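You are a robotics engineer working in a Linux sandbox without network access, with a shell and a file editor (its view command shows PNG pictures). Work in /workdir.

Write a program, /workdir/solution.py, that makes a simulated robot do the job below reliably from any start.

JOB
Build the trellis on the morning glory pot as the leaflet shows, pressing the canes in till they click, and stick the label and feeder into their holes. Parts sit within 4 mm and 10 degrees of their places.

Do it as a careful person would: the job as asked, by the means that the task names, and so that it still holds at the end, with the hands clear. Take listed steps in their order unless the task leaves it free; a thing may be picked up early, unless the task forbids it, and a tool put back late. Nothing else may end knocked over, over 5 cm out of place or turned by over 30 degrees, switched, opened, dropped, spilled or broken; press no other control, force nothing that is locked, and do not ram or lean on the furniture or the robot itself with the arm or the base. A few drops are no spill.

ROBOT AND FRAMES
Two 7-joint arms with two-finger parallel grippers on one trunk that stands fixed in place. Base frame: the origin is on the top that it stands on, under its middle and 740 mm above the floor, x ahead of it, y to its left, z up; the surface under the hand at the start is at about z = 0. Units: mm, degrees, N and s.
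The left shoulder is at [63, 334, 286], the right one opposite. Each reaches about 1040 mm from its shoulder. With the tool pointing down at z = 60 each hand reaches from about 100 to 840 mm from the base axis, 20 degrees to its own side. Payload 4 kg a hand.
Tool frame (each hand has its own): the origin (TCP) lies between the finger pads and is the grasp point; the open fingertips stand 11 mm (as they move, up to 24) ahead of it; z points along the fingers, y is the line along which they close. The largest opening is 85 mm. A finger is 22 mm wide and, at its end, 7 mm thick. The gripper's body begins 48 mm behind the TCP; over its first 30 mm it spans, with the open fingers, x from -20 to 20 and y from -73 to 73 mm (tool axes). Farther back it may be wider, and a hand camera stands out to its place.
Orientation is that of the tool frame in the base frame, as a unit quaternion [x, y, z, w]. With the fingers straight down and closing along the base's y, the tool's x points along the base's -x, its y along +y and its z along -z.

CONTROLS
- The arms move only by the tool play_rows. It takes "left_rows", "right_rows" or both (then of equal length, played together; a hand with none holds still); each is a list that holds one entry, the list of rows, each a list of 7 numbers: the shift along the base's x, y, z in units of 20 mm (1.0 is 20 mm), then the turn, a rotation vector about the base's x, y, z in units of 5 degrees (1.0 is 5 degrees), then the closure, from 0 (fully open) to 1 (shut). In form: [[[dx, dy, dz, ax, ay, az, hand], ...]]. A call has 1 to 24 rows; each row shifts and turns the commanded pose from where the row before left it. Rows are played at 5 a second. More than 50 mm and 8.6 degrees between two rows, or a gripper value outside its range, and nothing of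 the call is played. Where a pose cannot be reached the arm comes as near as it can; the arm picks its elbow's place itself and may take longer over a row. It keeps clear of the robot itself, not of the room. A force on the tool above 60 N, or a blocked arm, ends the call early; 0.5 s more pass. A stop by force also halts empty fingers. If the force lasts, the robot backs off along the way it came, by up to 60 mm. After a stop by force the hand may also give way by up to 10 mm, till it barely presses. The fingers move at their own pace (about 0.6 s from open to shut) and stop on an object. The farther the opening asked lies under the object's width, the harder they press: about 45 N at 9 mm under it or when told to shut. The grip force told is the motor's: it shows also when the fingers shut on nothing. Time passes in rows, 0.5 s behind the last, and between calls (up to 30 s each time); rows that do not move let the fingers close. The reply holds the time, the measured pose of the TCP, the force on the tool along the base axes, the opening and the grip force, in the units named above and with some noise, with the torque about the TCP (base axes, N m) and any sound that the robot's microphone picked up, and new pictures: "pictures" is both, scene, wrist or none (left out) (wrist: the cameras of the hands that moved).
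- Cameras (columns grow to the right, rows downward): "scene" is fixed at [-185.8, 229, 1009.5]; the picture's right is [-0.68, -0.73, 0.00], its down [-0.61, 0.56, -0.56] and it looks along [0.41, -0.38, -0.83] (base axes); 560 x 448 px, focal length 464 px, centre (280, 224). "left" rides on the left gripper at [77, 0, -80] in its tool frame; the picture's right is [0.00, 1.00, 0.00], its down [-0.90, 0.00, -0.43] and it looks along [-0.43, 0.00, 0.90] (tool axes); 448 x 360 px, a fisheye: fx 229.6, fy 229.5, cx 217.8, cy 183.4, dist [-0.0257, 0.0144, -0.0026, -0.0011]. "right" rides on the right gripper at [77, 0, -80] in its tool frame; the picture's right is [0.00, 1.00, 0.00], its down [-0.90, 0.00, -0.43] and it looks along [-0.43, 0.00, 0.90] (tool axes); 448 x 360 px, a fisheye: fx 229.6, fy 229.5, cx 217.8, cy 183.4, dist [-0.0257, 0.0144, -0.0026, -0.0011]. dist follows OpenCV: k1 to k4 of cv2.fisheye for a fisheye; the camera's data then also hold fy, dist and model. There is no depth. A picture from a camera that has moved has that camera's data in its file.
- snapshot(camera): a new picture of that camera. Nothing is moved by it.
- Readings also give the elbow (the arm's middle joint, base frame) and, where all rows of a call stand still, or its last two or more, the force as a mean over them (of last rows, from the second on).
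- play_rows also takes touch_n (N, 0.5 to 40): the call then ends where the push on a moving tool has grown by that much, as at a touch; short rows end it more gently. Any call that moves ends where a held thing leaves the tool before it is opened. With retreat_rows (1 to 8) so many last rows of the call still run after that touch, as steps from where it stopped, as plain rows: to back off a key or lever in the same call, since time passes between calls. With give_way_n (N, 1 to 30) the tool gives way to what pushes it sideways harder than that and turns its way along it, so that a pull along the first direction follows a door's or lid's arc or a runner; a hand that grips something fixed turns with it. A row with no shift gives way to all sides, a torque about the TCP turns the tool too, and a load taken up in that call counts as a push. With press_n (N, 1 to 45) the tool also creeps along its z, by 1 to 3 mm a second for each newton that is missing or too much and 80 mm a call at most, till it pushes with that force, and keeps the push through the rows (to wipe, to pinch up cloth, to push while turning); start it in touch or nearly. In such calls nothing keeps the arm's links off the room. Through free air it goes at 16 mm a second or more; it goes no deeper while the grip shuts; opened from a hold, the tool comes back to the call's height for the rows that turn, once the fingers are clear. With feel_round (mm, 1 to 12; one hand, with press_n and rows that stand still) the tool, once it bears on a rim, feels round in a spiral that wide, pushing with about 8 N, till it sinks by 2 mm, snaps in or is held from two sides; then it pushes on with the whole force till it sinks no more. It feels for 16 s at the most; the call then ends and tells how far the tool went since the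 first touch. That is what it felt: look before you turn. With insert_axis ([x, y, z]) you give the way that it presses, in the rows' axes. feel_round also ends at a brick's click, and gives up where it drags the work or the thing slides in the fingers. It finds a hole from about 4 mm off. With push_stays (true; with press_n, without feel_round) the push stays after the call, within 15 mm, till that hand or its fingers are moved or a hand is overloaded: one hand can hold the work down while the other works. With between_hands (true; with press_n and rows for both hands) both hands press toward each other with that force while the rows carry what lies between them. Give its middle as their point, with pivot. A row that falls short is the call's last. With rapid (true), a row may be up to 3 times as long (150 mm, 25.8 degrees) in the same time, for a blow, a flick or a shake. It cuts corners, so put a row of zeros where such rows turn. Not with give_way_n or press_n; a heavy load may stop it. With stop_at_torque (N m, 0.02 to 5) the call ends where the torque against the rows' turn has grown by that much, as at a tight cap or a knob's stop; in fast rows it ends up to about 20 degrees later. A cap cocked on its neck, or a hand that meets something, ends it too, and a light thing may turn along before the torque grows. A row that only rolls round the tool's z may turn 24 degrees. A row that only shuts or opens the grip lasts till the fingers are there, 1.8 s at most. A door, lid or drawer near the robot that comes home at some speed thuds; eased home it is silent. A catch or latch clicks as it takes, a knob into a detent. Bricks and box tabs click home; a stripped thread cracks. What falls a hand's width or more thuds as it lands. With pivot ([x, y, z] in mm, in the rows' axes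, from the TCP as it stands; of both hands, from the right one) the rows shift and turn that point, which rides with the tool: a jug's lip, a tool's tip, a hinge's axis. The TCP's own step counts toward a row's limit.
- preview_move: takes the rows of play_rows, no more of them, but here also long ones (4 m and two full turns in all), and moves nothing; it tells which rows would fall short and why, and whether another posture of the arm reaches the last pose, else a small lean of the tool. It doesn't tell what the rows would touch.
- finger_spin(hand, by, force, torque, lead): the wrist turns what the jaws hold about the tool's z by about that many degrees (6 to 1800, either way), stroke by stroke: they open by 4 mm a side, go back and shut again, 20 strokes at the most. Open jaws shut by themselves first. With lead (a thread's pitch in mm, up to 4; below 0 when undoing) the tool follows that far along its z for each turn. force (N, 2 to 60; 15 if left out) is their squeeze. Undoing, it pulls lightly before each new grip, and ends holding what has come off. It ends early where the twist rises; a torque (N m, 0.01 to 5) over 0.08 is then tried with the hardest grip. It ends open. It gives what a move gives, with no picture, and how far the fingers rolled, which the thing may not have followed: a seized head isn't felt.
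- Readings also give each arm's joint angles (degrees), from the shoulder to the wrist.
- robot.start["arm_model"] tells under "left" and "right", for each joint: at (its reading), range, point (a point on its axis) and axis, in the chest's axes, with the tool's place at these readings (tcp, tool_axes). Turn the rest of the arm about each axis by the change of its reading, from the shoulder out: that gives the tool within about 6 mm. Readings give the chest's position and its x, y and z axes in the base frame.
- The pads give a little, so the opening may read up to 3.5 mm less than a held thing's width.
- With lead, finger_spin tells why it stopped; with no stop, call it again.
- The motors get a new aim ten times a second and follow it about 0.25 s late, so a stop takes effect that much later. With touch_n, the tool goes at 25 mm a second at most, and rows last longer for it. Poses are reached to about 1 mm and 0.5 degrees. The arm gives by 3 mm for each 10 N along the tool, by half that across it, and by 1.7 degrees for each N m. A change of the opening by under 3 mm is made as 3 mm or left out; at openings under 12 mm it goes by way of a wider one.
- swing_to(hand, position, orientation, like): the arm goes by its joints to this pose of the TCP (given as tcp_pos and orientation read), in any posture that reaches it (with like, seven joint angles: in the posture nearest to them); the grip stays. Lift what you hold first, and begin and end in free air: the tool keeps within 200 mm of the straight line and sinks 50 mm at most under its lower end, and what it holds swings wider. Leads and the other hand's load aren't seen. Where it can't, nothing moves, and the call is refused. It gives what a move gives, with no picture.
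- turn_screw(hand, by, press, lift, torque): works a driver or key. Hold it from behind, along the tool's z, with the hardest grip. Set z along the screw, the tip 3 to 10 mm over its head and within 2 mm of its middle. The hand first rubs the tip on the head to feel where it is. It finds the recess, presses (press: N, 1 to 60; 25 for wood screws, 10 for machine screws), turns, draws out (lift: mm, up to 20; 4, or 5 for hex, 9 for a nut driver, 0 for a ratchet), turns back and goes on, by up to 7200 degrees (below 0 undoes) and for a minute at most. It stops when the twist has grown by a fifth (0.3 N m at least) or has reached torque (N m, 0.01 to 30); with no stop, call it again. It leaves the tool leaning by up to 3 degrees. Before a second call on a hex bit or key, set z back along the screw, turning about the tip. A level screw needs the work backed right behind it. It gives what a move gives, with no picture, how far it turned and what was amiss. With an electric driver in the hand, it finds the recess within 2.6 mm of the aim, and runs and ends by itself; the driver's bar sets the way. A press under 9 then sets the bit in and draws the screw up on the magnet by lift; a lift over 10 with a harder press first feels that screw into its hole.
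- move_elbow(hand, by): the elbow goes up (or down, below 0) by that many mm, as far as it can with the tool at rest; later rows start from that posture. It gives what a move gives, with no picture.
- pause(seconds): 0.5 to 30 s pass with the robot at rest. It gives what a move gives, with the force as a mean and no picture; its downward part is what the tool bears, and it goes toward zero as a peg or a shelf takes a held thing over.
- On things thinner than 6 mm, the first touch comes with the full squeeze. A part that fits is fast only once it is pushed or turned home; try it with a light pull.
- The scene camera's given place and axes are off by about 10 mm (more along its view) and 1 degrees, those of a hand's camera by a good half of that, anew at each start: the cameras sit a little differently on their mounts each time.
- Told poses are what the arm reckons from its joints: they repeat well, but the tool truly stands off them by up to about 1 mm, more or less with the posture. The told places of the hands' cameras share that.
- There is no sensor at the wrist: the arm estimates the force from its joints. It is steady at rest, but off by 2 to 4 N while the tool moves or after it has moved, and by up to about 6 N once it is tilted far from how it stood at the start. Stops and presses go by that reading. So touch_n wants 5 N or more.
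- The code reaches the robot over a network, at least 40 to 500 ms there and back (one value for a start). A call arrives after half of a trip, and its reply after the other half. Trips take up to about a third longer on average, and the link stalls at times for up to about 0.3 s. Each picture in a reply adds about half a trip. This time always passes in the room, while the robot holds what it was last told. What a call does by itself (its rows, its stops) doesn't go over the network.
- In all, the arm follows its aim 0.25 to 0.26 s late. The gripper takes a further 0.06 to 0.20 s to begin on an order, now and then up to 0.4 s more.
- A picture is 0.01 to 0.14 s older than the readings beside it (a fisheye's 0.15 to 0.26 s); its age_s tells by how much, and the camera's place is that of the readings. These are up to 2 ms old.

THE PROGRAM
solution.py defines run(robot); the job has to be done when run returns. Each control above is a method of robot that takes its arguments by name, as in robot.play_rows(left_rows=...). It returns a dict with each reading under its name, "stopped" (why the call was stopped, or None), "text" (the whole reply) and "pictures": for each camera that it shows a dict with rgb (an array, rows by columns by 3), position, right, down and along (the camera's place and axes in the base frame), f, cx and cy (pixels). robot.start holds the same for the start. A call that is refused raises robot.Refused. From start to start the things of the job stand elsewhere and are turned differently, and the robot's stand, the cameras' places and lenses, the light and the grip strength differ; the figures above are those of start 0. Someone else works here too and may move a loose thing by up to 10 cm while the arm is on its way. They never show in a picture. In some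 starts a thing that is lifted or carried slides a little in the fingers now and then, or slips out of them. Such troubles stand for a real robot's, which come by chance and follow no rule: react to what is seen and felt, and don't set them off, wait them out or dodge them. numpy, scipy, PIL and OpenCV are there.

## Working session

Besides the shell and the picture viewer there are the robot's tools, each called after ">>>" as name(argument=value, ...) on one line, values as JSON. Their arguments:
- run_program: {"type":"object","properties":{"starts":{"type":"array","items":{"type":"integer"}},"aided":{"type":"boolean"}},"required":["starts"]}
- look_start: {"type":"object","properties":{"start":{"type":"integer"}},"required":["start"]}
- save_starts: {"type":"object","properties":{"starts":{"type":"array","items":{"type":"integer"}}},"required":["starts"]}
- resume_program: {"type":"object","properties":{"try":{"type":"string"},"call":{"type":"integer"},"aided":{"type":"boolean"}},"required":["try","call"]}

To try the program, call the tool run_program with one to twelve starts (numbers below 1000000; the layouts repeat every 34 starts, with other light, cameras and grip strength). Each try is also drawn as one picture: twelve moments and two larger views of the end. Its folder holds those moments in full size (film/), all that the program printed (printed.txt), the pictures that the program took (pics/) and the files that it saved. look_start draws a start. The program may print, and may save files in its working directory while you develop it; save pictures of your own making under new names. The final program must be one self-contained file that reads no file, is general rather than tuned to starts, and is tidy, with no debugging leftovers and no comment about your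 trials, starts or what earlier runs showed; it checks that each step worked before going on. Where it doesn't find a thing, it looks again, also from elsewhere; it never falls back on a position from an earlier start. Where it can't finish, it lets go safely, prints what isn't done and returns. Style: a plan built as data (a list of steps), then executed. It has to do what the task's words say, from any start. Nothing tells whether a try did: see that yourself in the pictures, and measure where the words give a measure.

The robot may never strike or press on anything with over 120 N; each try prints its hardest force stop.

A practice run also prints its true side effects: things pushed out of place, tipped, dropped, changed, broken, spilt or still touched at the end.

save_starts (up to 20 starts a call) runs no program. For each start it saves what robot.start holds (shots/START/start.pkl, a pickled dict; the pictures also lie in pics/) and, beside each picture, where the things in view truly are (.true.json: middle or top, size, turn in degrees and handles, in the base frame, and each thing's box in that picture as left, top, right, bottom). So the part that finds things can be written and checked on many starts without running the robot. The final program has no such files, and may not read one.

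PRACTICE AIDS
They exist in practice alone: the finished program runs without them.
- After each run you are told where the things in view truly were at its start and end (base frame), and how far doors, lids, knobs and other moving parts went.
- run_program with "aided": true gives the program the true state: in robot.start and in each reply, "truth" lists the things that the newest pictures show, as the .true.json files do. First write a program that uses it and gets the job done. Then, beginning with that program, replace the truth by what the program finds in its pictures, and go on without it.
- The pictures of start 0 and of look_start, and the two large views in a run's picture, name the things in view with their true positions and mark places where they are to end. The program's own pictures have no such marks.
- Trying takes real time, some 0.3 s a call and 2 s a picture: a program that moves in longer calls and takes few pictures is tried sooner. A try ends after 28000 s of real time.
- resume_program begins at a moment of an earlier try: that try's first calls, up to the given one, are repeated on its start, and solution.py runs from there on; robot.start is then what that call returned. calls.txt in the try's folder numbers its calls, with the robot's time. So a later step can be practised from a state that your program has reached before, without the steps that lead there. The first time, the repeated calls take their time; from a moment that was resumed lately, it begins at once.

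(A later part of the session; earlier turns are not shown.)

>>> run_program(starts=[0,3,8,15,2,4,7,11,12], aided=true)

```text
start 0: the program ran to its end; ended at 1465 s after 659 calls; force stops 0; side effects: none; picture: runs/035_start0/film.png
truly, at the start (base frame, mm): yellow hoop middle [232.0, -464.0, 6.0], turned 179.0 degrees; red hoop middle [478.0, -571.0, 6.0], turned 86.0 degrees; plant label middle [507.0, -265.0, 51.0], turned -71.0 degrees; plant feeder middle [527.0, -323.0, 62.0], turned -71.0 degrees; green cane middle [199.0, 114.0, 17.0], turned 155.0 degrees; green cane middle [237.0, 96.0, 17.0], turned -25.0 degrees; green cane middle [277.0, 77.0, 17.0], turned -25.0 degrees; green cane middle [317.0, 59.0, 17.0], turned -25.0 degrees; trellis leaflet middle [520.0, 57.0, 133.0], turned -87.0 degrees; label block middle [517.0, -293.0, 18.0], turned -71.0 degrees; morning glory pot middle [305.0, -210.0, 106.0], turned -90.0 degrees; cane rest middle [257.0, 84.0, 8.0], turned -115.0 degrees
truly, at the end (base frame, mm): yellow hoop middle [305.0, -210.0, 226.0], turned 180.0 degrees; red hoop middle [305.0, -210.0, 347.0], turned 89.0 degrees; plant label middle [264.0, -188.0, 115.0], turned 89.0 degrees; plant feeder middle [281.0, -245.0, 126.0], turned -109.0 degrees; green cane middle [373.0, -144.0, 223.0], turned -104.0 degrees; green cane middle [371.0, -277.0, 223.0], turned 88.0 degrees; green cane middle [238.0, -275.0, 223.0], turned 117.0 degrees; green cane middle [240.0, -142.0, 223.0], turned -91.0 degrees

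   #597 t1367.9 play_ r  p[213.4, -198.4, 399.4] F[-2.2, 0.2, 1.8] w7.1/44.7 
   #598 t1369.0 play_ r  p[213.6, -198.0, 395.2] F[-1.5, 0.2, 1.6] w7.1/44.7 
   #599 t1370.2 play_ r  p[213.4, -198.2, 391.4] F[-0.3, -0.2, 0.9] w7.1/44.2 
   #601 snap left
   #603 snap right
  fit41 measure tips sup .85/.61 v148 moved [-1.19 -0.18 -1.66 -0.   -0.   -0.08] at [ 305.46 -207.52  104.34] err [-0.54  1.48 -1.66] yaw -0.5/-91.0 tilt 0.0/0
  fit41 measure red sup .99/.91 v158 moved [-0.68  1.05  0.44 -0.09  0.02 -0.08] at [ 305.37 -208.6   372.65] err [0.37 1.4  0.65] yaw 89.2/89.0 tilt 0.1/0
   #604 t1375.9 play_ r  p[213.4, -197.0, 389.6] F[-3.6, 2.0, 0.3] w7.1/44.1 
   #605 t1377.1 play_ r  p[213.7, -197.2, 388.4] F[-2.2, 0.4, 1.5] w7.1/44.6 
   #606 t1378.3 play_ r  p[213.7, -198.2, 386.1] F[-1.6, 0.8, 1.3] w7.1/45.1 
   #607 t1380.5 play_ r {'touch_n': 8.0} p[214.0, -197.7, 375.7] F[-0.6, 0.9, 4.7] w7.1/45.0 
   #609 snap left
   #611 snap right
  fit42 measure tips sup .56/.46 v97 moved [-1.45 -0.1   2.37 -0.    0.   -0.13] at [ 305.2  -207.44  108.37] err [-0.8   1.56  2.37] yaw -0.6/-91.0 tilt 0.0/0
  fit42 measure red sup .99/.95 v157 moved [-0.32  0.85 -2.17 -1.12 -0.34  0.08] at [ 306.21 -208.5   356.43] err [ 0.21  1.5  -1.57] yaw 89.4/89.0 tilt 1.5/1
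  eyes aside [1.6 1.5 1.6 1.7] above [-13.7 -13.8 -10.2 -10.1]
   #612 t1386.1 play_ r  p[214.0, -197.8, 375.0] F[-1.3, 2.4, -0.9] w18.1/0.2 
   #613 t1388.1 play_ r  p[214.1, -197.7, 445.7] F[-0.5, 0.8, -0.4] w18.1/0.0 
=== step 10 at call 613: push the red hoop down to the shoulders
  pairs [(17, [30, 0]), (32, [30, 0]), (35, [15, 0]), (46, [15, 0]), (58, [0, 15])]
   #615 t1393.5 play_ l  p[91.0, -150.4, 417.8] F[4.1, -2.6, 1.1] w40.0/0.0 
   #625 t1426.7 play_ r  p[225.8, -615.8, 540.2] F[-2.5, -1.4, 2.0] w40.0/0.1 
   #627 t1430.9 play_ l {'touch_n': 8.0} p[307.5, -114.1, 392.5] F[1.7, 1.2, 1.3] w40.0/0.1 
   #628 t1432.7 play_ r {'touch_n': 8.0} p[306.1, -298.4, 390.3] F[-2.1, 1.4, -0.2] w40.0/0.1 
  bear [15.6 16. ] [0. 0.]
  bear [10.4 10.1] [0. 2.]
  bear [5.1 5.3] [1. 3.]
  bear [4.9 5. ] [2. 7.]
  bear [4.5 4.8] [ 5. 13.]
  bear [4.2 4.8] [ 7. 16.]
  bear [3.4 4.6] [ 8. 20.]
  bear [2.5 2.7] [10. 21.]
  bear [1.9 1.4] [15. 24.]
  bear [0.1 0.6] [16. 25.]
   #641 snap right
  fit43 seated red sup .92 v81 moved [-2.04  1.54  1.    0.75  0.02 -1.04] at [ 305.17 -209.38  347.  ] err [0.17 0.62 0.  ] yaw 88.5/89.0 tilt 0.8/1
=== step 11 at call 641: take the hands clear
RESULT DONE real 1850s cpu 89s

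start 3: the program ran to its end; ended at 1144 s after 556 calls; force stops 0; side effects: none; picture: runs/035_start3/film.png
truly, at the start (base frame, mm): yellow hoop middle [177.0, -683.0, 6.0], turned 108.0 degrees; red hoop middle [562.0, -1009.0, 6.0], turned 139.0 degrees; plant label middle [547.0, -748.0, 51.0], turned -116.0 degrees; plant feeder middle [520.0, -803.0, 62.0], turned -116.0 degrees; green cane middle [210.0, -346.0, 17.0], turned -172.0 degrees; green cane middle [251.0, -340.0, 17.0], turned 8.0 degrees; green cane middle [295.0, -334.0, 17.0], turned 8.0 degrees; green cane middle [338.0, -327.0, 17.0], turned 8.0 degrees; morning glory pot middle [405.0, -610.0, 106.0], turned -90.0 degrees; trellis leaflet middle [598.0, -263.0, 133.0], turned -77.0 degrees; cane rest middle [274.0, -339.0, 8.0], turned -82.0 degrees
truly, at the end (base frame, mm): yellow hoop middle [405.0, -610.0, 226.0], turned 0.0 degrees; red hoop middle [405.0, -610.0, 346.0], turned -180.0 degrees; plant label middle [364.0, -590.0, 115.0], turned -90.0 degrees; plant feeder middle [381.0, -647.0, 126.0], turned -87.0 degrees; green cane middle [339.0, -677.0, 223.0], turned 3.0 degrees; green cane middle [339.0, -544.0, 223.0], turned 59.0 degrees; green cane middle [472.0, -676.0, 223.0], turned 27.0 degrees; green cane middle [472.0, -544.0, 223.0], turned 57.0 degrees
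w7.1/55.9 
   #509 t1065.3 play_ r  p[384.4, -518.9, 398.7] F[1.6, -2.4, 2.1] w7.1/55.8 
   #510 t1066.3 play_ r  p[383.7, -519.5, 393.7] F[2.1, -2.1, 2.1] w7.1/55.9 
   #512 snap left
   #514 snap right
  fit86 measure tips sup .78/.72 v156 moved [ 0.11 -0.43 -1.93  0.    0.   -0.08] at [ 404.95 -610.22  104.07] err [-0.05 -0.22 -1.93] yaw 0.0/-90.0 tilt 0.0/0
  fit86 measure red sup .97/.89 v181 moved [-0.85 -0.18  0.67 -0.15  0.09 -0.17] at [ 404.5  -611.35  372.78] err [ 0.5  -0.35  0.78] yaw 89.9/-180.0 tilt 0.4/0
   #515 t1071.4 play_ r  p[383.6, -519.0, 391.8] F[2.8, -1.0, 0.7] w7.1/56.2 
   #516 t1072.5 play_ r  p[383.6, -518.7, 390.8] F[2.6, -0.7, 0.8] w7.1/56.6 
   #517 t1073.6 play_ r  p[384.7, -518.2, 388.6] F[1.1, -1.4, 2.2] w7.1/56.3 
   #518 t1075.7 play_ r {'touch_n': 8.0} p[384.9, -518.8, 379.2] F[0.6, -1.0, 5.3] w7.1/55.9 
   #520 snap left
   #522 snap right
  fit87 measure tips sup .48/.43 v91 moved [ 0.13 -0.62  0.4   0.   -0.   -0.24] at [ 404.97 -610.41  106.4 ] err [-0.03 -0.41  0.4 ] yaw -0.1/-90.0 tilt 0.0/0
  fit87 measure red sup .99/.93 v178 moved [-0.81  1.04  1.83  0.5   2.77 -0.38] at [ 405.49 -609.83  360.62] err [-0.51  0.17 -0.38] yaw 90.1/-180.0 tilt 3.1/3
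  eyes aside [0.3 0.8 1.  0.5] above [-9.2 -2.  -2.3 -9.5]
   #523 t1081.0 play_ r  p[384.5, -518.3, 377.4] F[0.8, -0.5, 2.5] w18.1/0.0 
   #524 t1082.9 play_ r  p[354.3, -521.5, 441.2] F[-0.1, -0.7, 1.4] w18.1/0.0 
=== step 10 at call 524: push the red hoop down to the shoulders
  pairs [(28, [75, 0]), (43, [60, 0])]
   #526 t1087.3 play_ l  p[292.3, -415.8, 397.5] F[1.7, -1.4, 2.4] w40.3/0.2 
   #529 t1095.3 play_ r  p[224.7, -616.0, 539.4] F[1.3, -0.5, 1.9] w39.9/0.0 
   #532 t1103.7 play_ l {'touch_n': 8.0} p[404.7, -500.0, 392.2] F[1.0, -0.3, 1.9] w40.3/0.0 
   #533 t1105.2 play_ r {'touch_n': 8.0} p[405.7, -700.6, 398.6] F[-0.1, -0.3, 3.7] w39.9/0.0 
  bear [23.6 23.7] [0. 0.]
  bear [18.4 18.2] [-2. -1.]
  bear [12.3 12.6] [-1. -1.]
  bear [7.3 7.3] [-1. -1.]
  bear [6.  4.9] [ 1. -1.]
  bear [5.9 4.4] [4. 1.]
  bear [6.8 3. ] [5. 2.]
  bear [6.5 3.1] [7. 3.]
  bear [6.5 3.2] [9. 5.]
  bear [6.5 3.1] [11.  5.]
  bear [5.6 3. ] [13.  6.]
  bear [2.2 1.9] [11.  6.]
  bear [0.7 0.8] [11.  8.]
  bear [-0.3  0.7] [13. 12.]
   #550 snap right
  fit88 seated red sup .95 v83 moved [-0.01 -0.61  0.17 -0.9   0.47 -0.19] at [ 405.35 -609.75  346.17] err [0.35 0.25 0.17] yaw 90.2/-180.0 tilt 1.0/0
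=== step 11 at call 550: take the hands clear
RESULT DONE real 1477s cpu 63s

start 8: the program ran to its end; ended at 1090 s after 526 calls; force stops 0; side effects: none; picture: runs/035_start8/film.png
truly, at the start (base frame, mm): yellow hoop middle [279.0, -160.0, 6.0], turned -67.0 degrees; red hoop middle [569.0, -300.0, 6.0], turned 165.0 degrees; plant label middle [566.0, -62.0, 51.0], turned -93.0 degrees; plant feeder middle [562.0, -124.0, 62.0], turned -93.0 degrees; green cane middle [241.0, 399.0, 17.0], turned -157.0 degrees; green cane middle [280.0, 415.0, 17.0], turned 23.0 degrees; green cane middle [320.0, 432.0, 17.0], turned 23.0 degrees; green cane middle [361.0, 449.0, 17.0], turned 23.0 degrees; trellis leaflet middle [553.0, 435.0, 133.0], turned -90.0 degrees; morning glory pot middle [405.0, 90.0, 106.0], turned -90.0 degrees; cane rest middle [302.0, 422.0, 8.0], turned -67.0 degrees; label block middle [565.0, -92.0, 18.0], turned -93.0 degrees
truly, at the end (base frame, mm): yellow hoop middle [405.0, 90.0, 226.0], turned -180.0 degrees; red hoop middle [405.0, 90.0, 346.0], turned -90.0 degrees; plant label middle [363.0, 110.0, 115.0], turned -91.0 degrees; plant feeder middle [381.0, 54.0, 126.0], turned -127.0 degrees; green cane middle [471.0, 157.0, 223.0], turned -89.0 degrees; green cane middle [472.0, 24.0, 223.0], turned 119.0 degrees; green cane middle [339.0, 23.0, 223.0], turned 134.0 degrees; green cane middle [338.0, 157.0, 223.0], turned -105.0 degrees
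23.0 play_ r  p[393.2, -1.9, 399.6] F[-0.3, 3.5, -0.1] w7.1/43.3 
   #484 t1024.1 play_ r  p[393.4, -1.6, 395.7] F[0.3, 2.1, 1.3] w7.1/43.6 
   #485 t1025.1 play_ r  p[393.5, -1.4, 392.1] F[0.5, 2.6, 0.9] w7.1/43.5 
   #487 snap left
   #489 snap right
  fit84 measure tips sup .80/.65 v159 moved [ 0.   -0.14 -0.35  0.    0.   -0.2 ] at [404.65  91.15 105.65] err [-0.35  1.15 -0.35] yaw 0.1/-90.0 tilt 0.0/0
  fit84 measure red sup .97/.90 v178 moved [-0.24  0.35 -0.29 -0.04  0.08  0.23] at [404.94  90.99 372.26] err [-0.06 -0.01  0.26] yaw -179.5/-89.0 tilt 0.4/0
   #490 t1030.0 play_ r  p[393.2, -1.0, 390.3] F[0.2, 2.8, 0.0] w7.1/43.3 
   #491 t1031.2 play_ r  p[392.6, -0.9, 390.8] F[-0.8, 3.0, 0.8] w7.1/43.6 
   #492 t1032.3 play_ r  p[392.2, -1.3, 388.5] F[-0.8, 2.7, -0.1] w7.1/43.4 
   #493 t1034.3 play_ r {'touch_n': 8.0} p[392.8, -1.5, 380.2] F[1.2, 3.8, 6.5] w7.1/43.0 
   #495 snap left
   #497 snap right
  fit85 measure tips sup .57/.56 v120 moved [ 0.64 -0.38 -2.53 -0.   -0.    0.15] at [405.29  90.91 103.47] err [ 0.29  0.91 -2.53] yaw 0.4/-90.0 tilt 0.0/0
  fit85 measure red sup .97/.96 v183 moved [ 0.02  0.16  2.41 -1.27 -0.74 -0.36] at [404.61  90.91 362.47] err [-0.39 -0.09  1.47] yaw 180.0/-90.0 tilt 1.4/1
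  eyes aside [1.4 1.3 0.4 0.7] above [-2.4 -2.9  0.4  0.9]
   #498 t1039.6 play_ r  p[392.4, -1.4, 377.5] F[1.1, 3.1, 1.0] w18.1/0.0 
   #499 t1041.5 play_ r  p[391.6, -2.0, 447.2] F[0.1, 2.8, -0.8] w18.1/0.1 
=== step 10 at call 499: push the red hoop down to the shoulders
  pairs [(9, [0, 15]), (18, [0, 15]), (23, [0, 15]), (29, [0, 15]), (31, [0, 15]), (48, [0, 30])]
   #502 t1048.3 play_ l  p[326.8, 91.3, 487.0] F[-1.9, 1.3, 0.2] w39.7/0.1 
   #504 t1053.3 play_ r  p[390.2, -329.8, 539.8] F[-0.8, 3.2, -1.5] w39.9/0.1 
   #507 t1060.8 play_ l {'touch_n': 8.0} p[404.7, 182.0, 401.6] F[0.7, 1.7, 1.7] w39.7/0.1 
   #508 t1062.1 play_ r {'touch_n': 8.0} p[404.0, 5.3, 404.0] F[0.8, 2.0, 1.6] w39.9/0.2 
  bear [27.2 27.1] [0. 0.]
  bear [21.8 21.5] [-1. -2.]
  bear [15.5 15.6] [ 0. -1.]
  bear [10.1 10.3] [ 0. -1.]
  bear [6.  5.2] [5. 1.]
  bear [5.9 5.3] [8. 4.]
  bear [5.7 4.8] [13.  6.]
  bear [4.3 4.1] [14.  9.]
  bear [1.5 1.1] [14.  6.]
  bear [0.3 0.4] [16.  8.]
  bear [-0.2  0.1] [18. 10.]
   #522 snap right
  fit86 seated red sup .97 v93 moved [-0.46  1.56  0.64 -0.06  0.03  0.21] at [405.1   89.72 346.64] err [ 0.1  -0.28  0.64] yaw -180.0/-90.0 tilt 0.1/0
=== step 11 at call 522: take the hands clear
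RESULT DONE real 1447s cpu 81s

start 15: the program ran to its end; ended at 1130 s after 567 calls; force stops 0; side effects: none; picture: runs/035_start15/film.png
truly, at the start (base frame, mm): yellow hoop middle [352.0, -209.0, 6.0], turned 90.0 degrees; red hoop middle [611.0, -295.0, 6.0], turned -103.0 degrees; plant label middle [603.0, 56.0, 51.0], turned -93.0 degrees; plant feeder middle [599.0, -6.0, 62.0], turned -93.0 degrees; green cane middle [174.0, 375.0, 17.0], turned 174.0 degrees; green cane middle [216.0, 370.0, 17.0], turned -6.0 degrees; green cane middle [259.0, 366.0, 17.0], turned -6.0 degrees; green cane middle [303.0, 361.0, 17.0], turned -6.0 degrees; morning glory pot middle [405.0, 90.0, 106.0], turned -90.0 degrees; trellis leaflet middle [581.0, 490.0, 133.0], turned -86.0 degrees; label block middle [601.0, 26.0, 18.0], turned -93.0 degrees; cane rest middle [238.0, 365.0, 8.0], turned -96.0 degrees
truly, at the end (base frame, mm): yellow hoop middle [406.0, 90.0, 226.0], turned 0.0 degrees; red hoop middle [405.0, 91.0, 346.0], turned 0.0 degrees; plant label middle [363.0, 111.0, 115.0], turned -90.0 degrees; plant feeder middle [383.0, 52.0, 126.0], turned -128.0 degrees; green cane middle [472.0, 157.0, 223.0], turned -85.0 degrees; green cane middle [339.0, 157.0, 223.0], turned -69.0 degrees; green cane middle [339.0, 24.0, 223.0], turned 120.0 degrees; green cane middle [472.0, 24.0, 223.0], turned 104.0 degrees
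 yaw 179.8/0.0 tilt 0.3/0
   #525 t1067.8 play_ r  p[394.0, -1.5, 398.7] F[0.5, 1.4, 0.4] w7.2/50.1 
   #526 t1068.8 play_ r  p[394.1, -1.2, 394.6] F[0.4, -0.2, 0.3] w7.2/50.7 
   #527 t1069.8 play_ r  p[393.8, -1.2, 390.2] F[0.1, 1.0, 0.0] w7.2/50.3 
   #529 snap left
   #531 snap right
  fit129 measure tips sup .81/.55 v155 moved [-0.54 -0.24 -0.12  0.    0.   -0.1 ] at [406.09  91.04 105.88] err [ 1.09  1.04 -0.12] yaw -0.4/-90.0 tilt 0.0/0
  fit129 measure red sup .96/.92 v181 moved [ 0.44  0.34 -0.27  0.01 -0.01  0.17] at [406.08  91.06 372.37] err [1.08 0.06 0.37] yaw 179.9/0.0 tilt 0.3/0
   #532 t1074.3 play_ r  p[393.7, -1.3, 389.5] F[-0.9, 1.1, 0.1] w7.2/50.7 
   #533 t1075.3 play_ r  p[393.6, -1.3, 389.4] F[0.0, 1.4, 0.3] w7.2/50.0 
   #534 t1076.3 play_ r  p[393.5, -0.2, 388.4] F[-0.5, 0.3, -0.8] w7.2/50.7 
   #535 t1078.3 play_ r {'touch_n': 8.0} p[394.0, -1.1, 379.3] F[-1.1, 0.0, 4.0] w7.2/50.4 
   #537 snap left
   #539 snap right
  fit130 measure tips sup .52/.47 v108 moved [-0.45 -0.47 -0.42  0.   -0.   -0.04] at [406.18  90.81 105.58] err [ 1.18  0.81 -0.42] yaw -0.3/-90.0 tilt 0.0/0
  fit130 measure red sup .94/.93 v175 moved [ 0.54  0.08  2.04 -0.9  -0.22 -0.05] at [406.54  91.14 360.46] err [0.54 0.14 1.46] yaw 179.5/0.0 tilt 0.9/1
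  eyes aside [0.6 0.3 0.6 0.8] above [-6.2 -6.1 -4.1 -4.1]
   #540 t1083.0 play_ r  p[393.7, -0.9, 377.1] F[0.1, 1.3, 0.5] w18.0/0.1 
   #541 t1084.8 play_ r  p[393.3, -1.6, 446.9] F[0.4, 0.4, -0.4] w18.0/0.1 
=== step 10 at call 541: push the red hoop down to the shoulders
  pairs [(9, [0, 15]), (18, [0, 15]), (23, [0, 15]), (28, [0, 15]), (31, [0, 15]), (49, [0, 30])]
   #544 t1091.3 play_ l  p[328.4, 90.8, 487.3] F[-1.3, 2.7, -0.7] w39.6/0.1 
   #546 t1095.9 play_ r  p[390.1, -330.2, 540.2] F[-1.8, 1.4, -1.0] w40.0/0.0 
   #549 t1103.5 play_ l {'touch_n': 8.0} p[406.9, 182.4, 396.0] F[-0.1, 1.1, -1.4] w39.6/0.1 
   #550 t1104.8 play_ r {'touch_n': 8.0} p[405.9, 5.4, 397.8] F[0.1, 1.4, 0.6] w40.0/0.1 
  bear [21.8 21.5] [0. 0.]
  bear [16.3 16.5] [1. 0.]
  bear [10.1 10.1] [ 1. -1.]
  bear [5.3 5. ] [1. 2.]
  bear [4.3 5.5] [3. 4.]
  bear [3.9 5.8] [5. 8.]
  bear [2.6 4.1] [ 7. 10.]
  bear [1. 1.] [ 7. 11.]
  bear [-0.1 -0.2] [ 9. 12.]
  bear [-0.2 -0.3] [13. 15.]
   #563 snap right
  fit131 seated red sup .91 v90 moved [ 0.91  0.43  0.53 -0.11  0.02 -0.  ] at [405.71  90.84 346.53] err [ 0.71 -0.16  0.53] yaw 179.6/0.0 tilt 0.1/0
=== step 11 at call 563: take the hands clear
RESULT DONE real 1542s cpu 88s

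start 2: the program ran to its end; ended at 1379 s after 608 calls; force stops 0; side effects: none; picture: runs/035_start2/film.png
truly, at the start (base frame, mm): yellow hoop middle [312.0, -466.0, 6.0], turned -81.0 degrees; red hoop middle [550.0, -610.0, 6.0], turned -9.0 degrees; plant label middle [525.0, -349.0, 51.0], turned -70.0 degrees; plant feeder middle [546.0, -408.0, 62.0], turned -70.0 degrees; green cane middle [151.0, 81.0, 17.0], turned 173.0 degrees; green cane middle [192.0, 76.0, 17.0], turned -7.0 degrees; green cane middle [236.0, 71.0, 17.0], turned -7.0 degrees; green cane middle [280.0, 65.0, 17.0], turned -7.0 degrees; trellis leaflet middle [547.0, 151.0, 133.0], turned -97.0 degrees; morning glory pot middle [405.0, -210.0, 106.0], turned -90.0 degrees; label block middle [535.0, -378.0, 18.0], turned -70.0 degrees
truly, at the end (base frame, mm): yellow hoop middle [405.0, -210.0, 226.0], turned -180.0 degrees; red hoop middle [405.0, -210.0, 346.0], turned 90.0 degrees; plant label middle [363.0, -190.0, 115.0], turned -90.0 degrees; plant feeder middle [381.0, -246.0, 126.0], turned -135.0 degrees; green cane middle [339.0, -144.0, 223.0], turned -83.0 degrees; green cane middle [338.0, -276.0, 223.0], turned 87.0 degrees; green cane middle [471.0, -277.0, 223.0], turned 88.0 degrees; green cane middle [472.0, -144.0, 223.0], turned -76.0 degrees
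play_ r  p[393.7, -302.3, 396.3] F[1.3, -0.8, 0.9] w7.1/43.9 
   #563 t1296.6 play_ r  p[393.9, -302.6, 391.6] F[0.8, 0.2, 0.7] w7.1/44.8 
   #565 snap left
   #567 snap right
  fit42 measure tips sup .73/.64 v155 moved [-0.37  0.17 -0.38 -0.   -0.   -0.16] at [ 404.75 -209.67  105.62] err [-0.25  0.33 -0.38] yaw 0.1/-90.0 tilt 0.0/0
  fit42 measure red sup .98/.97 v185 moved [ 0.49 -0.15 -0.24 -0.19  0.   -0.19] at [ 405.23 -209.95  371.8 ] err [ 0.23  0.05 -0.2 ] yaw 179.9/90.0 tilt 0.3/0
   #568 t1302.9 play_ r  p[394.1, -302.5, 390.2] F[0.0, -0.6, 1.7] w7.1/44.6 
   #569 t1304.2 play_ r  p[393.3, -302.1, 389.9] F[0.0, -0.9, 1.0] w7.1/44.9 
   #570 t1305.4 play_ r  p[393.8, -302.7, 388.6] F[0.0, -1.7, 0.7] w7.1/44.8 
   #571 t1307.8 play_ r {'touch_n': 8.0} p[393.7, -302.6, 378.7] F[1.0, -1.0, 2.5] w7.1/44.4 
   #573 snap left
   #575 snap right
  fit43 measure tips sup .56/.45 v107 moved [-0.37  0.33  0.14 -0.    0.   -0.14] at [ 404.75 -209.51  106.14] err [-0.25  0.49  0.14] yaw 0.1/-90.0 tilt 0.0/0
  fit43 measure red sup .97/.95 v180 moved [ 0.3  -0.26  0.97 -0.8   0.26 -0.03] at [ 404.63 -210.05  359.29] err [-0.37  0.95  0.29] yaw -179.8/90.0 tilt 0.8/1
  eyes aside [0.6 0.3 0.4 0.6] above [-7.9 -7.7 -5.8 -6. ]
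   #576 t1314.1 play_ r  p[393.6, -302.7, 378.2] F[0.7, -0.9, 0.5] w17.9/0.0 
   #577 t1316.1 play_ r  p[393.8, -303.4, 447.6] F[-0.4, 0.1, 0.8] w17.9/0.1 
=== step 10 at call 577: push the red hoop down to the shoulders
  pairs [(8, [15, 0]), (24, [15, 0]), (26, [30, 0]), (29, [15, 0]), (35, [15, 0])]
   #580 t1323.2 play_ l  p[329.4, -190.0, 487.6] F[0.6, 0.5, -2.2] w39.6/0.2 
   #583 t1330.9 play_ r  p[225.4, -616.5, 540.2] F[-0.5, -1.5, 2.9] w40.0/0.0 
   #586 t1339.3 play_ l {'touch_n': 8.0} p[403.8, -123.1, 397.0] F[-1.6, -0.3, -1.0] w39.6/0.1 
   #587 t1341.0 play_ r {'touch_n': 8.0} p[405.8, -301.1, 394.8] F[-0.8, -0.7, 1.4] w40.0/0.1 
  bear [20.5 20.6] [0. 0.]
  bear [15.3 14.5] [-1. -0.]
  bear [8.5 9.1] [-1.  0.]
  bear [7.8 7. ] [-1.  0.]
  bear [5.  5.8] [-2.  1.]
  bear [4.7 5.3] [1. 6.]
  bear [4.8 5.2] [2. 9.]
  bear [4.3 4.2] [ 4. 11.]
  bear [1.9 2. ] [ 5. 12.]
  bear [-0.1  0.8] [ 5. 11.]
  bear [-0.7 -0.1] [ 7. 14.]
  bear [-0.7 -0.1] [ 9. 20.]
  bear [-0.7 -0.2] [10. 24.]
   #603 snap right
  fit44 seated red sup .94 v80 moved [ 1.17  0.47  0.83 -0.19 -0.18 -0.43] at [ 403.97 -210.34  346.83] err [-1.03 -0.34  0.83] yaw 179.9/90.0 tilt 0.3/0
=== step 11 at call 603: take the hands clear
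RESULT DONE real 1755s cpu 87s

start 4: the program ran to its end; ended at 1039 s after 547 calls; force stops 0; side effects: none; picture: runs/035_start4/film.png
truly, at the start (base frame, mm): yellow hoop middle [170.0, -741.0, 6.0], turned 122.0 degrees; red hoop middle [498.0, -949.0, 6.0], turned -70.0 degrees; plant label middle [658.0, -611.0, 51.0], turned -124.0 degrees; plant feeder middle [623.0, -662.0, 62.0], turned -124.0 degrees; green cane middle [184.0, -300.0, 17.0], turned -177.0 degrees; green cane middle [226.0, -298.0, 17.0], turned 3.0 degrees; green cane middle [270.0, -296.0, 17.0], turned 3.0 degrees; green cane middle [314.0, -294.0, 17.0], turned 3.0 degrees; morning glory pot middle [405.0, -610.0, 106.0], turned -90.0 degrees; trellis leaflet middle [572.0, -278.0, 133.0], turned -75.0 degrees; label block middle [641.0, -636.0, 18.0], turned -124.0 degrees; cane rest middle [249.0, -300.0, 8.0], turned -87.0 degrees
truly, at the end (base frame, mm): yellow hoop middle [404.0, -610.0, 226.0], turned 90.0 degrees; red hoop middle [404.0, -610.0, 346.0], turned 1.0 degrees; plant label middle [363.0, -591.0, 115.0], turned 91.0 degrees; plant feeder middle [381.0, -647.0, 126.0], turned -111.0 degrees; green cane middle [339.0, -677.0, 223.0], turned 21.0 degrees; green cane middle [337.0, -545.0, 223.0], turned 59.0 degrees; green cane middle [470.0, -543.0, 223.0], turned 58.0 degrees; green cane middle [472.0, -676.0, 223.0], turned 42.0 degrees
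1/0
   #500 t969.7 play_ r  p[406.9, -703.2, 401.0] F[0.9, -1.4, -1.1] w7.2/46.1 
   #501 t970.5 play_ r  p[407.4, -702.8, 396.6] F[1.4, -1.8, 1.5] w7.2/46.2 
   #502 t971.4 play_ r  p[407.6, -702.4, 393.2] F[1.7, -1.7, -1.2] w7.2/46.9 
   #504 snap left
   #506 snap right
  fit213 measure tips sup .69/.57 v147 moved [ 0.09 -0.25 -1.19 -0.    0.   -0.07] at [ 405.31 -610.69  104.81] err [ 1.31 -0.69 -1.19] yaw 0.6/-89.0 tilt 0.0/0
  fit213 measure red sup .93/.85 v182 moved [-0.2   0.46  0.71  0.01  0.06  0.3 ] at [ 405.01 -610.24  373.06] err [ 1.01 -0.24  1.06] yaw 91.0/1.0 tilt 0.3/0
   #507 t975.3 play_ r  p[406.9, -703.8, 391.4] F[2.0, -0.9, -0.4] w7.2/46.5 
   #508 t976.2 play_ r  p[407.5, -702.6, 390.2] F[1.9, -1.8, 0.2] w7.2/46.6 
   #509 t977.1 play_ r  p[407.6, -702.7, 387.2] F[2.1, -0.1, 0.7] w7.2/46.3 
   #510 t978.9 play_ r {'touch_n': 8.0} p[407.6, -702.9, 377.5] F[1.9, -0.5, 3.1] w7.2/46.5 
   #512 snap left
   #514 snap right
  fit214 measure tips sup .49/.40 v102 moved [ 0.46 -0.13  3.27 -0.   -0.    0.3 ] at [ 405.68 -610.57  109.27] err [ 1.68 -0.57  3.27] yaw 1.0/-89.0 tilt 0.0/0
  fit214 measure red sup .95/.86 v182 moved [-0.63  0.78 -3.08  0.27 -0.34  0.5 ] at [ 405.14 -610.88  355.41] err [ 1.14 -0.88 -1.59] yaw 91.1/1.0 tilt 0.6/1
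  eyes aside [0.7 0.6 0.5 0.7] above [-13.1 -14.4 -14.6 -13.3]
   #515 t983.1 play_ r  p[407.7, -702.7, 377.0] F[1.5, -0.5, 0.8] w17.9/0.0 
   #516 t984.8 play_ r  p[377.4, -704.8, 440.1] F[1.4, -0.7, -0.7] w17.9/0.0 
=== step 10 at call 516: push the red hoop down to the shoulders
  pairs [(27, [75, 0]), (42, [60, 0]), (66, [75, 0])]
   #519 t991.5 play_ l  p[315.8, -457.0, 380.9] F[0.5, 2.2, -0.4] w40.0/0.1 
   #523 t1000.9 play_ r  p[225.2, -615.9, 540.3] F[2.6, -1.8, -1.0] w40.0/0.0 
   #526 t1007.4 play_ l {'touch_n': 8.0} p[403.9, -500.8, 382.1] F[1.0, 0.4, 0.2] w40.0/0.0 
   #527 t1009.1 play_ r {'touch_n': 8.0} p[406.4, -701.7, 388.1] F[1.6, -0.4, 0.7] w40.0/0.1 
  bear [13.  13.7] [0. 0.]
  bear [7.7 7.7] [ 0. -1.]
  bear [5.3 5.7] [0. 1.]
  bear [5.9 5.4] [2. 5.]
  bear [5.8 5.4] [4. 7.]
  bear [5.7 5. ] [ 6. 10.]
  bear [4.2 4. ] [ 7. 12.]
  bear [2.8 2.3] [ 8. 11.]
  bear [1.1 0.6] [ 8. 10.]
  bear [ 0.7 -0.2] [ 8. 14.]
  bear [ 0.6 -0.3] [10. 15.]
   #541 snap right
  fit215 seated red sup .95 v82 moved [ 1.06 -0.23 -0.14 -0.39  0.23  0.24] at [ 405.4  -609.36  345.86] err [ 1.4   0.64 -0.14] yaw 91.0/1.0 tilt 0.5/0
=== step 11 at call 541: take the hands clear
RESULT DONE real 1343s cpu 72s

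start 7: the program ran to its end; ended at 1052 s after 577 calls; force stops 0; side effects: none; picture: runs/035_start7/film.png
truly, at the start (base frame, mm): yellow hoop middle [343.0, -454.0, 6.0], turned -71.0 degrees; red hoop middle [559.0, -565.0, 6.0], turned -45.0 degrees; plant label middle [622.0, -222.0, 51.0], turned -104.0 degrees; plant feeder middle [607.0, -281.0, 62.0], turned -104.0 degrees; green cane middle [183.0, 88.0, 17.0], turned 152.0 degrees; green cane middle [220.0, 68.0, 17.0], turned -28.0 degrees; green cane middle [259.0, 48.0, 17.0], turned -28.0 degrees; green cane middle [298.0, 27.0, 17.0], turned -28.0 degrees; trellis leaflet middle [560.0, 172.0, 133.0], turned -96.0 degrees; morning glory pot middle [405.0, -210.0, 106.0], turned -90.0 degrees; label block middle [615.0, -251.0, 18.0], turned -104.0 degrees; cane rest middle [239.0, 55.0, 8.0], turned -118.0 degrees
truly, at the end (base frame, mm): yellow hoop middle [405.0, -210.0, 226.0], turned -179.0 degrees; red hoop middle [405.0, -210.0, 346.0], turned 90.0 degrees; plant label middle [363.0, -190.0, 115.0], turned -90.0 degrees; plant feeder middle [381.0, -246.0, 126.0], turned -125.0 degrees; green cane middle [471.0, -144.0, 223.0], turned -67.0 degrees; green cane middle [338.0, -277.0, 223.0], turned 89.0 degrees; green cane middle [471.0, -277.0, 223.0], turned 90.0 degrees; green cane middle [338.0, -144.0, 223.0], turned -90.0 degrees
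.6] F[0.5, 1.9, 0.4] w7.2/57.8 
   #532 t989.2 play_ r  p[393.6, -301.7, 395.4] F[1.1, 0.6, 0.5] w7.2/57.5 
   #533 t990.0 play_ r  p[393.6, -301.9, 390.6] F[0.7, 1.4, 1.5] w7.2/57.7 
   #535 snap left
   #537 snap right
  fit87 measure tips sup .73/.58 v148 moved [-0.59 -0.01 -1.03  0.    0.   -0.11] at [ 404.15 -210.02  104.97] err [-0.85 -0.02 -1.03] yaw -0.0/-90.0 tilt 0.0/0
  fit87 measure red sup .98/.96 v189 moved [ 0.45 -0.22 -0.32 -0.04 -0.03 -0.12] at [ 404.49 -210.09  371.46] err [-0.51 -0.09  0.46] yaw 179.7/90.0 tilt 0.2/0
   #538 t993.5 play_ r  p[393.6, -302.1, 389.5] F[0.7, 1.7, 0.5] w7.2/58.0 
   #539 t994.3 play_ r  p[393.7, -302.0, 388.7] F[0.2, 1.6, -0.3] w7.2/57.4 
   #540 t995.2 play_ r  p[393.6, -302.3, 387.3] F[0.7, 2.6, -0.8] w7.2/57.7 
   #541 t997.0 play_ r {'touch_n': 8.0} p[393.7, -302.1, 377.0] F[0.2, 2.1, 1.0] w7.2/57.6 
   #543 snap left
   #545 snap right
  fit88 measure tips sup .59/.42 v103 moved [-0.48  0.21  0.2  -0.   -0.    0.11] at [ 404.27 -209.8   106.2 ] err [-0.73  0.2   0.2 ] yaw 0.2/-90.0 tilt 0.0/0
  fit88 measure red sup .97/.89 v181 moved [-0.44  0.03 -0.69 -0.79  0.13 -0.68] at [ 404.83 -209.99  358.64] err [-0.17  0.01 -0.36] yaw 179.6/90.0 tilt 1.0/1
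  eyes aside [0.6 0.7 1.4 1.3] above [-8.7 -8.8 -6.4 -6.3]
   #546 t1000.8 play_ r  p[393.9, -302.2, 376.3] F[0.1, 1.6, 0.6] w18.0/0.1 
   #547 t1002.4 play_ r  p[393.9, -301.6, 446.7] F[0.6, 0.3, -0.3] w18.0/0.2 
=== step 10 at call 547: push the red hoop down to the shoulders
  pairs [(8, [15, 0]), (23, [15, 0]), (28, [15, 0]), (29, [30, 0]), (31, [15, 0])]
   #550 t1008.2 play_ l  p[329.6, -189.4, 487.3] F[2.9, 2.1, -2.0] w39.6/0.1 
   #553 t1015.3 play_ r  p[225.5, -615.1, 539.5] F[-0.4, 0.1, 0.2] w39.9/0.1 
   #556 t1023.3 play_ l {'touch_n': 8.0} p[405.6, -123.8, 396.7] F[1.1, 0.4, -1.0] w39.6/0.1 
   #557 t1024.7 play_ r {'touch_n': 8.0} p[404.4, -301.3, 394.1] F[1.6, 0.7, 0.3] w39.9/0.1 
  bear [20.2 19.9] [0. 0.]
  bear [13.9 14.6] [1. 2.]
  bear [8.8 8.6] [-0.  1.]
  bear [6.7 7. ] [-1.  0.]
  bear [5.2 5.7] [1. 2.]
  bear [4.8 5.5] [3. 5.]
  bear [4.7 5.5] [5. 9.]
  bear [3.4 3.9] [ 6. 12.]
  bear [1.1 1.5] [ 5. 13.]
  bear [-0.4  0.2] [ 6. 14.]
  bear [-0.5  0.1] [ 9. 18.]
  bear [-0.5  0.1] [11. 24.]
   #572 snap right
  fit89 seated red sup .93 v79 moved [ 1.28  0.64  0.14 -0.13 -0.33  0.23] at [ 403.49 -210.66  346.14] err [-1.51 -0.66  0.14] yaw 179.7/90.0 tilt 0.4/0
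=== step 11 at call 572: take the hands clear
RESULT DONE real 1402s cpu 86s

start 11: the program ran to its end; ended at 1159 s after 570 calls; force stops 0; side effects: none; picture: runs/035_start11/film.png
truly, at the start (base frame, mm): yellow hoop middle [225.0, -110.0, 6.0], turned -78.0 degrees; red hoop middle [547.0, -172.0, 6.0], turned 111.0 degrees; plant label middle [624.0, 103.0, 51.0], turned -128.0 degrees; plant feeder middle [585.0, 54.0, 62.0], turned -128.0 degrees; green cane middle [240.0, 392.0, 17.0], turned 176.0 degrees; green cane middle [282.0, 389.0, 17.0], turned -4.0 degrees; green cane middle [326.0, 386.0, 17.0], turned -4.0 degrees; green cane middle [370.0, 383.0, 17.0], turned -4.0 degrees; trellis leaflet middle [559.0, 521.0, 133.0], turned -100.0 degrees; morning glory pot middle [405.0, 140.0, 106.0], turned -90.0 degrees; cane rest middle [304.0, 385.0, 8.0], turned -94.0 degrees; label block middle [605.0, 79.0, 18.0], turned -128.0 degrees
truly, at the end (base frame, mm): yellow hoop middle [405.0, 140.0, 226.0], turned -90.0 degrees; red hoop middle [404.0, 139.0, 346.0], turned 90.0 degrees; plant label middle [362.0, 160.0, 115.0], turned 90.0 degrees; plant feeder middle [383.0, 102.0, 126.0], turned 137.0 degrees; green cane middle [339.0, 207.0, 223.0], turned -85.0 degrees; green cane middle [338.0, 74.0, 223.0], turned 120.0 degrees; green cane middle [472.0, 206.0, 223.0], turned -27.0 degrees; green cane middle [471.0, 73.0, 223.0], turned -79.0 degrees
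y_ l  p[393.2, 231.9, 400.1] F[2.1, 1.1, 1.5] w7.2/47.9 
   #522 t1080.2 play_ l  p[393.5, 231.6, 394.7] F[1.8, -0.5, 0.7] w7.2/48.3 
   #523 t1081.1 play_ l  p[392.7, 232.1, 391.8] F[1.1, -0.5, -0.2] w7.2/48.3 
   #525 snap left
   #527 snap right
  fit41 measure tips sup .75/.72 v170 moved [-0.84 -0.05 -0.56  0.    0.    0.01] at [404.77 139.64 105.44] err [-0.23 -0.36 -0.56] yaw -0.0/-90.0 tilt 0.0/0
  fit41 measure red sup .98/.88 v190 moved [-0.81 -0.1  -0.52 -0.06  0.02 -0.07] at [404.2  139.65 372.39] err [ 0.2  -0.35  0.39] yaw -0.4/90.0 tilt 0.3/0
   #528 t1085.4 play_ l  p[392.7, 231.9, 390.6] F[-0.3, 0.6, -0.1] w7.2/48.8 
   #529 t1086.3 play_ l  p[392.8, 232.4, 389.4] F[1.4, -0.8, -0.3] w7.2/48.7 
   #530 t1087.2 play_ l  p[392.7, 232.1, 388.1] F[0.1, 0.0, -0.1] w7.2/48.7 
   #531 t1089.2 play_ l {'touch_n': 8.0} p[393.4, 231.9, 379.7] F[1.5, 0.4, 3.6] w7.2/48.0 
   #533 snap left
   #535 snap right
  fit42 measure tips sup .50/.50 v108 moved [-0.8  -0.24  0.32 -0.   -0.   -0.05] at [404.82 139.45 106.32] err [-0.18 -0.55  0.32] yaw -0.1/-90.0 tilt 0.0/0
  fit42 measure red sup .97/.95 v191 moved [-0.9  -0.34  1.43 -1.16  0.47 -0.  ] at [404.9  139.22 360.22] err [-0.1  -0.78  0.22] yaw 0.0/90.0 tilt 1.3/1
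  eyes aside [0.3 0.5 0.5 0.3] above [-7.6 -7.6 -4.5 -4.6]
   #536 t1093.6 play_ l  p[392.6, 231.9, 377.4] F[2.5, 1.0, -0.3] w18.0/0.0 
   #537 t1095.3 play_ l  p[392.9, 232.5, 447.0] F[2.4, 0.8, -1.5] w18.0/0.1 
=== step 10 at call 537: push the red hoop down to the shoulders
  pairs [(9, [0, 15]), (17, [0, 30]), (24, [0, 15]), (25, [0, 15]), (26, [0, 15]), (56, [0, 15])]
   #542 t1108.3 play_ l  p[392.5, 232.6, 446.9] F[2.6, 0.8, -0.8] w40.0/0.0 
   #544 t1114.9 play_ r  p[378.6, -244.5, 539.6] F[1.4, 1.5, -1.5] w39.6/0.1 
   #549 t1125.8 play_ l {'touch_n': 8.0} p[405.8, 230.5, 396.0] F[1.9, 1.0, 1.7] w40.0/0.1 
   #550 t1127.2 play_ r {'touch_n': 8.0} p[405.8, 53.8, 398.5] F[1.1, 1.1, 2.5] w39.6/0.1 
  bear [21.9 21.9] [0. 0.]
  bear [15.5 16.4] [-1. -2.]
  bear [11.1  9.4] [-1. -2.]
  bear [5.1 5.7] [-1.  0.]
  bear [4.3 5.8] [2. 4.]
  bear [3.6 5.9] [4. 8.]
  bear [3.4 5.1] [ 4. 10.]
  bear [2.1 3.1] [ 6. 12.]
  bear [1.1 0.8] [ 5. 12.]
  bear [-0.2 -0.2] [10. 14.]
  bear [-0.3 -0.3] [13. 16.]
   #564 snap right
  fit43 seated red sup .95 v121 moved [-0.67 -1.23  0.29 -0.08  0.07 -0.16] at [404.96 138.47 346.29] err [ 0.96 -0.53  0.29] yaw -0.1/90.0 tilt 0.1/0
=== step 11 at call 564: take the hands clear
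RESULT DONE real 1519s cpu 86s

start 12: the program ran to its end; ended at 1446 s after 765 calls; force stops 0; side effects: none; picture: runs/035_start12/film.png
truly, at the start (base frame, mm): yellow hoop middle [301.0, -103.0, 6.0], turned -79.0 degrees; red hoop middle [581.0, -192.0, 6.0], turned -21.0 degrees; plant label middle [581.0, 50.0, 51.0], turned -107.0 degrees; plant feeder middle [563.0, -9.0, 62.0], turned -107.0 degrees; green cane middle [234.0, 399.0, 17.0], turned 179.0 degrees; green cane middle [276.0, 399.0, 17.0], turned -1.0 degrees; green cane middle [320.0, 398.0, 17.0], turned -1.0 degrees; green cane middle [364.0, 397.0, 17.0], turned -1.0 degrees; morning glory pot middle [405.0, 140.0, 106.0], turned -90.0 degrees; trellis leaflet middle [638.0, 501.0, 133.0], turned -91.0 degrees; label block middle [572.0, 21.0, 18.0], turned -107.0 degrees; cane rest middle [299.0, 396.0, 8.0], turned -91.0 degrees
truly, at the end (base frame, mm): yellow hoop middle [443.0, 73.0, 226.0], turned 108.0 degrees; red hoop middle [585.0, -190.0, 6.0], turned -21.0 degrees; plant label middle [448.0, 119.0, 115.0], turned -162.0 degrees; plant feeder middle [404.0, 83.0, 126.0], turned 117.0 degrees; green cane middle [359.0, 116.0, 223.0], turned 18.0 degrees; green cane middle [486.0, 156.0, 223.0], turned -125.0 degrees; green cane middle [526.0, 30.0, 223.0], turned -112.0 degrees; green cane middle [400.0, -11.0, 223.0], turned -149.0 degrees
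1323.9 play_ l  p[225.2, 615.9, 540.0] F[-1.4, -2.0, 1.5] w85.2/0.1 
   #709 snap left
   #716 snap left
   #718 snap right
  fit531 present pot sup .64/.53/.50 v291 moved [-0.01 -0.76  0.39  0.   -0.   -0.43] at [405.73 133.   106.39] err [-0.27 -0.   -0.61] yaw -5.3/-95.0 tilt 0.0/1
  fit567 measure tips sup .69/.57/.53 v219 moved [-3.61 -2.39  0.62  0.   -0.    0.04] at [401.91 130.95 106.62] err [-4.09 -2.05 -0.38] yaw -5.3/-95.0 tilt 0.0/1
  fit567 measure red sup .27/.24/.21 v76 moved [  0.53  -0.02 -11.33   2.63  -2.07  -0.69] at [405.5  134.2  395.73] err [ 1.5   1.2  11.73] yaw 174.2/86.0 tilt 6.8/14
thread the red hoop on the tips: the red can't be made out in the hand
--- trouble718
   #726 t1370.8 play_ l  p[224.7, 616.0, 539.7] F[-1.1, -1.4, 1.5] w85.2/0.1 
   #730 snap left
   #737 snap left
   #739 snap right
  fit576 present pot sup .66/.55/.52 v302 moved [ 0.51 -0.81  0.33  0.   -0.   -0.56] at [406.17 132.14 106.33] err [ 0.17  0.14 -0.67] yaw -5.9/-96.0 tilt 0.0/1
  fit614 measure tips sup .68/.54/.53 v216 moved [-3.38 -2.47  0.44  0.   -0.   -0.05] at [402.55 130.04 106.44] err [-3.45 -1.96 -0.56] yaw -5.9/-96.0 tilt 0.0/1
  fit614 measure red sup .29/.28/.18 v77 moved [ 1.07  1.53 -9.81  4.36 -1.29  0.16] at [405.23 132.03 396.93] err [ 0.23  0.03 12.93] yaw 174.3/85.0 tilt 10.2/14
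thread the red hoop on the tips: the red can't be made out in the hand
--- trouble739
  MOVED yellow hoop [404.0, 131.0, 227.0] 175.0 -> [431.0, 80.0, 229.0] 100.0 3
  MOVED plant label [365.0, 157.0, 115.0] -95.0 -> [450.0, 122.0, 117.0] -171.0 5
  MOVED plant feeder [378.0, 98.0, 126.0] -177.0 -> [397.0, 96.0, 127.0] 109.0 5
  MOVED morning glory pot [406.0, 132.0, 107.0] -96.0 -> [436.0, 75.0, 109.0] -171.0 3
  MOVED yellow hoop [431.0, 80.0, 229.0] 100.0 -> [443.0, 73.0, 226.0] 108.0 0
  MOVED plant label [450.0, 122.0, 117.0] -171.0 -> [448.0, 119.0, 115.0] -162.0 1
  MOVED plant feeder [397.0, 96.0, 127.0] 109.0 -> [404.0, 83.0, 126.0] 117.0 4
  MOVED morning glory pot [436.0, 75.0, 109.0] -171.0 -> [443.0, 73.0, 106.0] -162.0 0
   #749 t1432.0 play_ r {'touch_n': 8.0} p[503.5, -145.0, 30.6] F[0.9, -0.9, 1.6] w7.2/47.2 ['stopped in row 24 (right hand): the force on the tool changed by as much as was asked; the commanded pose now ']
   #750 t1433.2 play_ r  p[502.8, -145.3, 31.0] F[1.1, 0.4, 1.7] w18.0/0.1 
   #751 t1434.9 play_ r  p[504.8, -144.5, 101.2] F[-0.2, 0.5, 0.3] w18.0/0.1 
RESULT GAVE UP at thread the red hoop on the tips real 2267s cpu 154s
```

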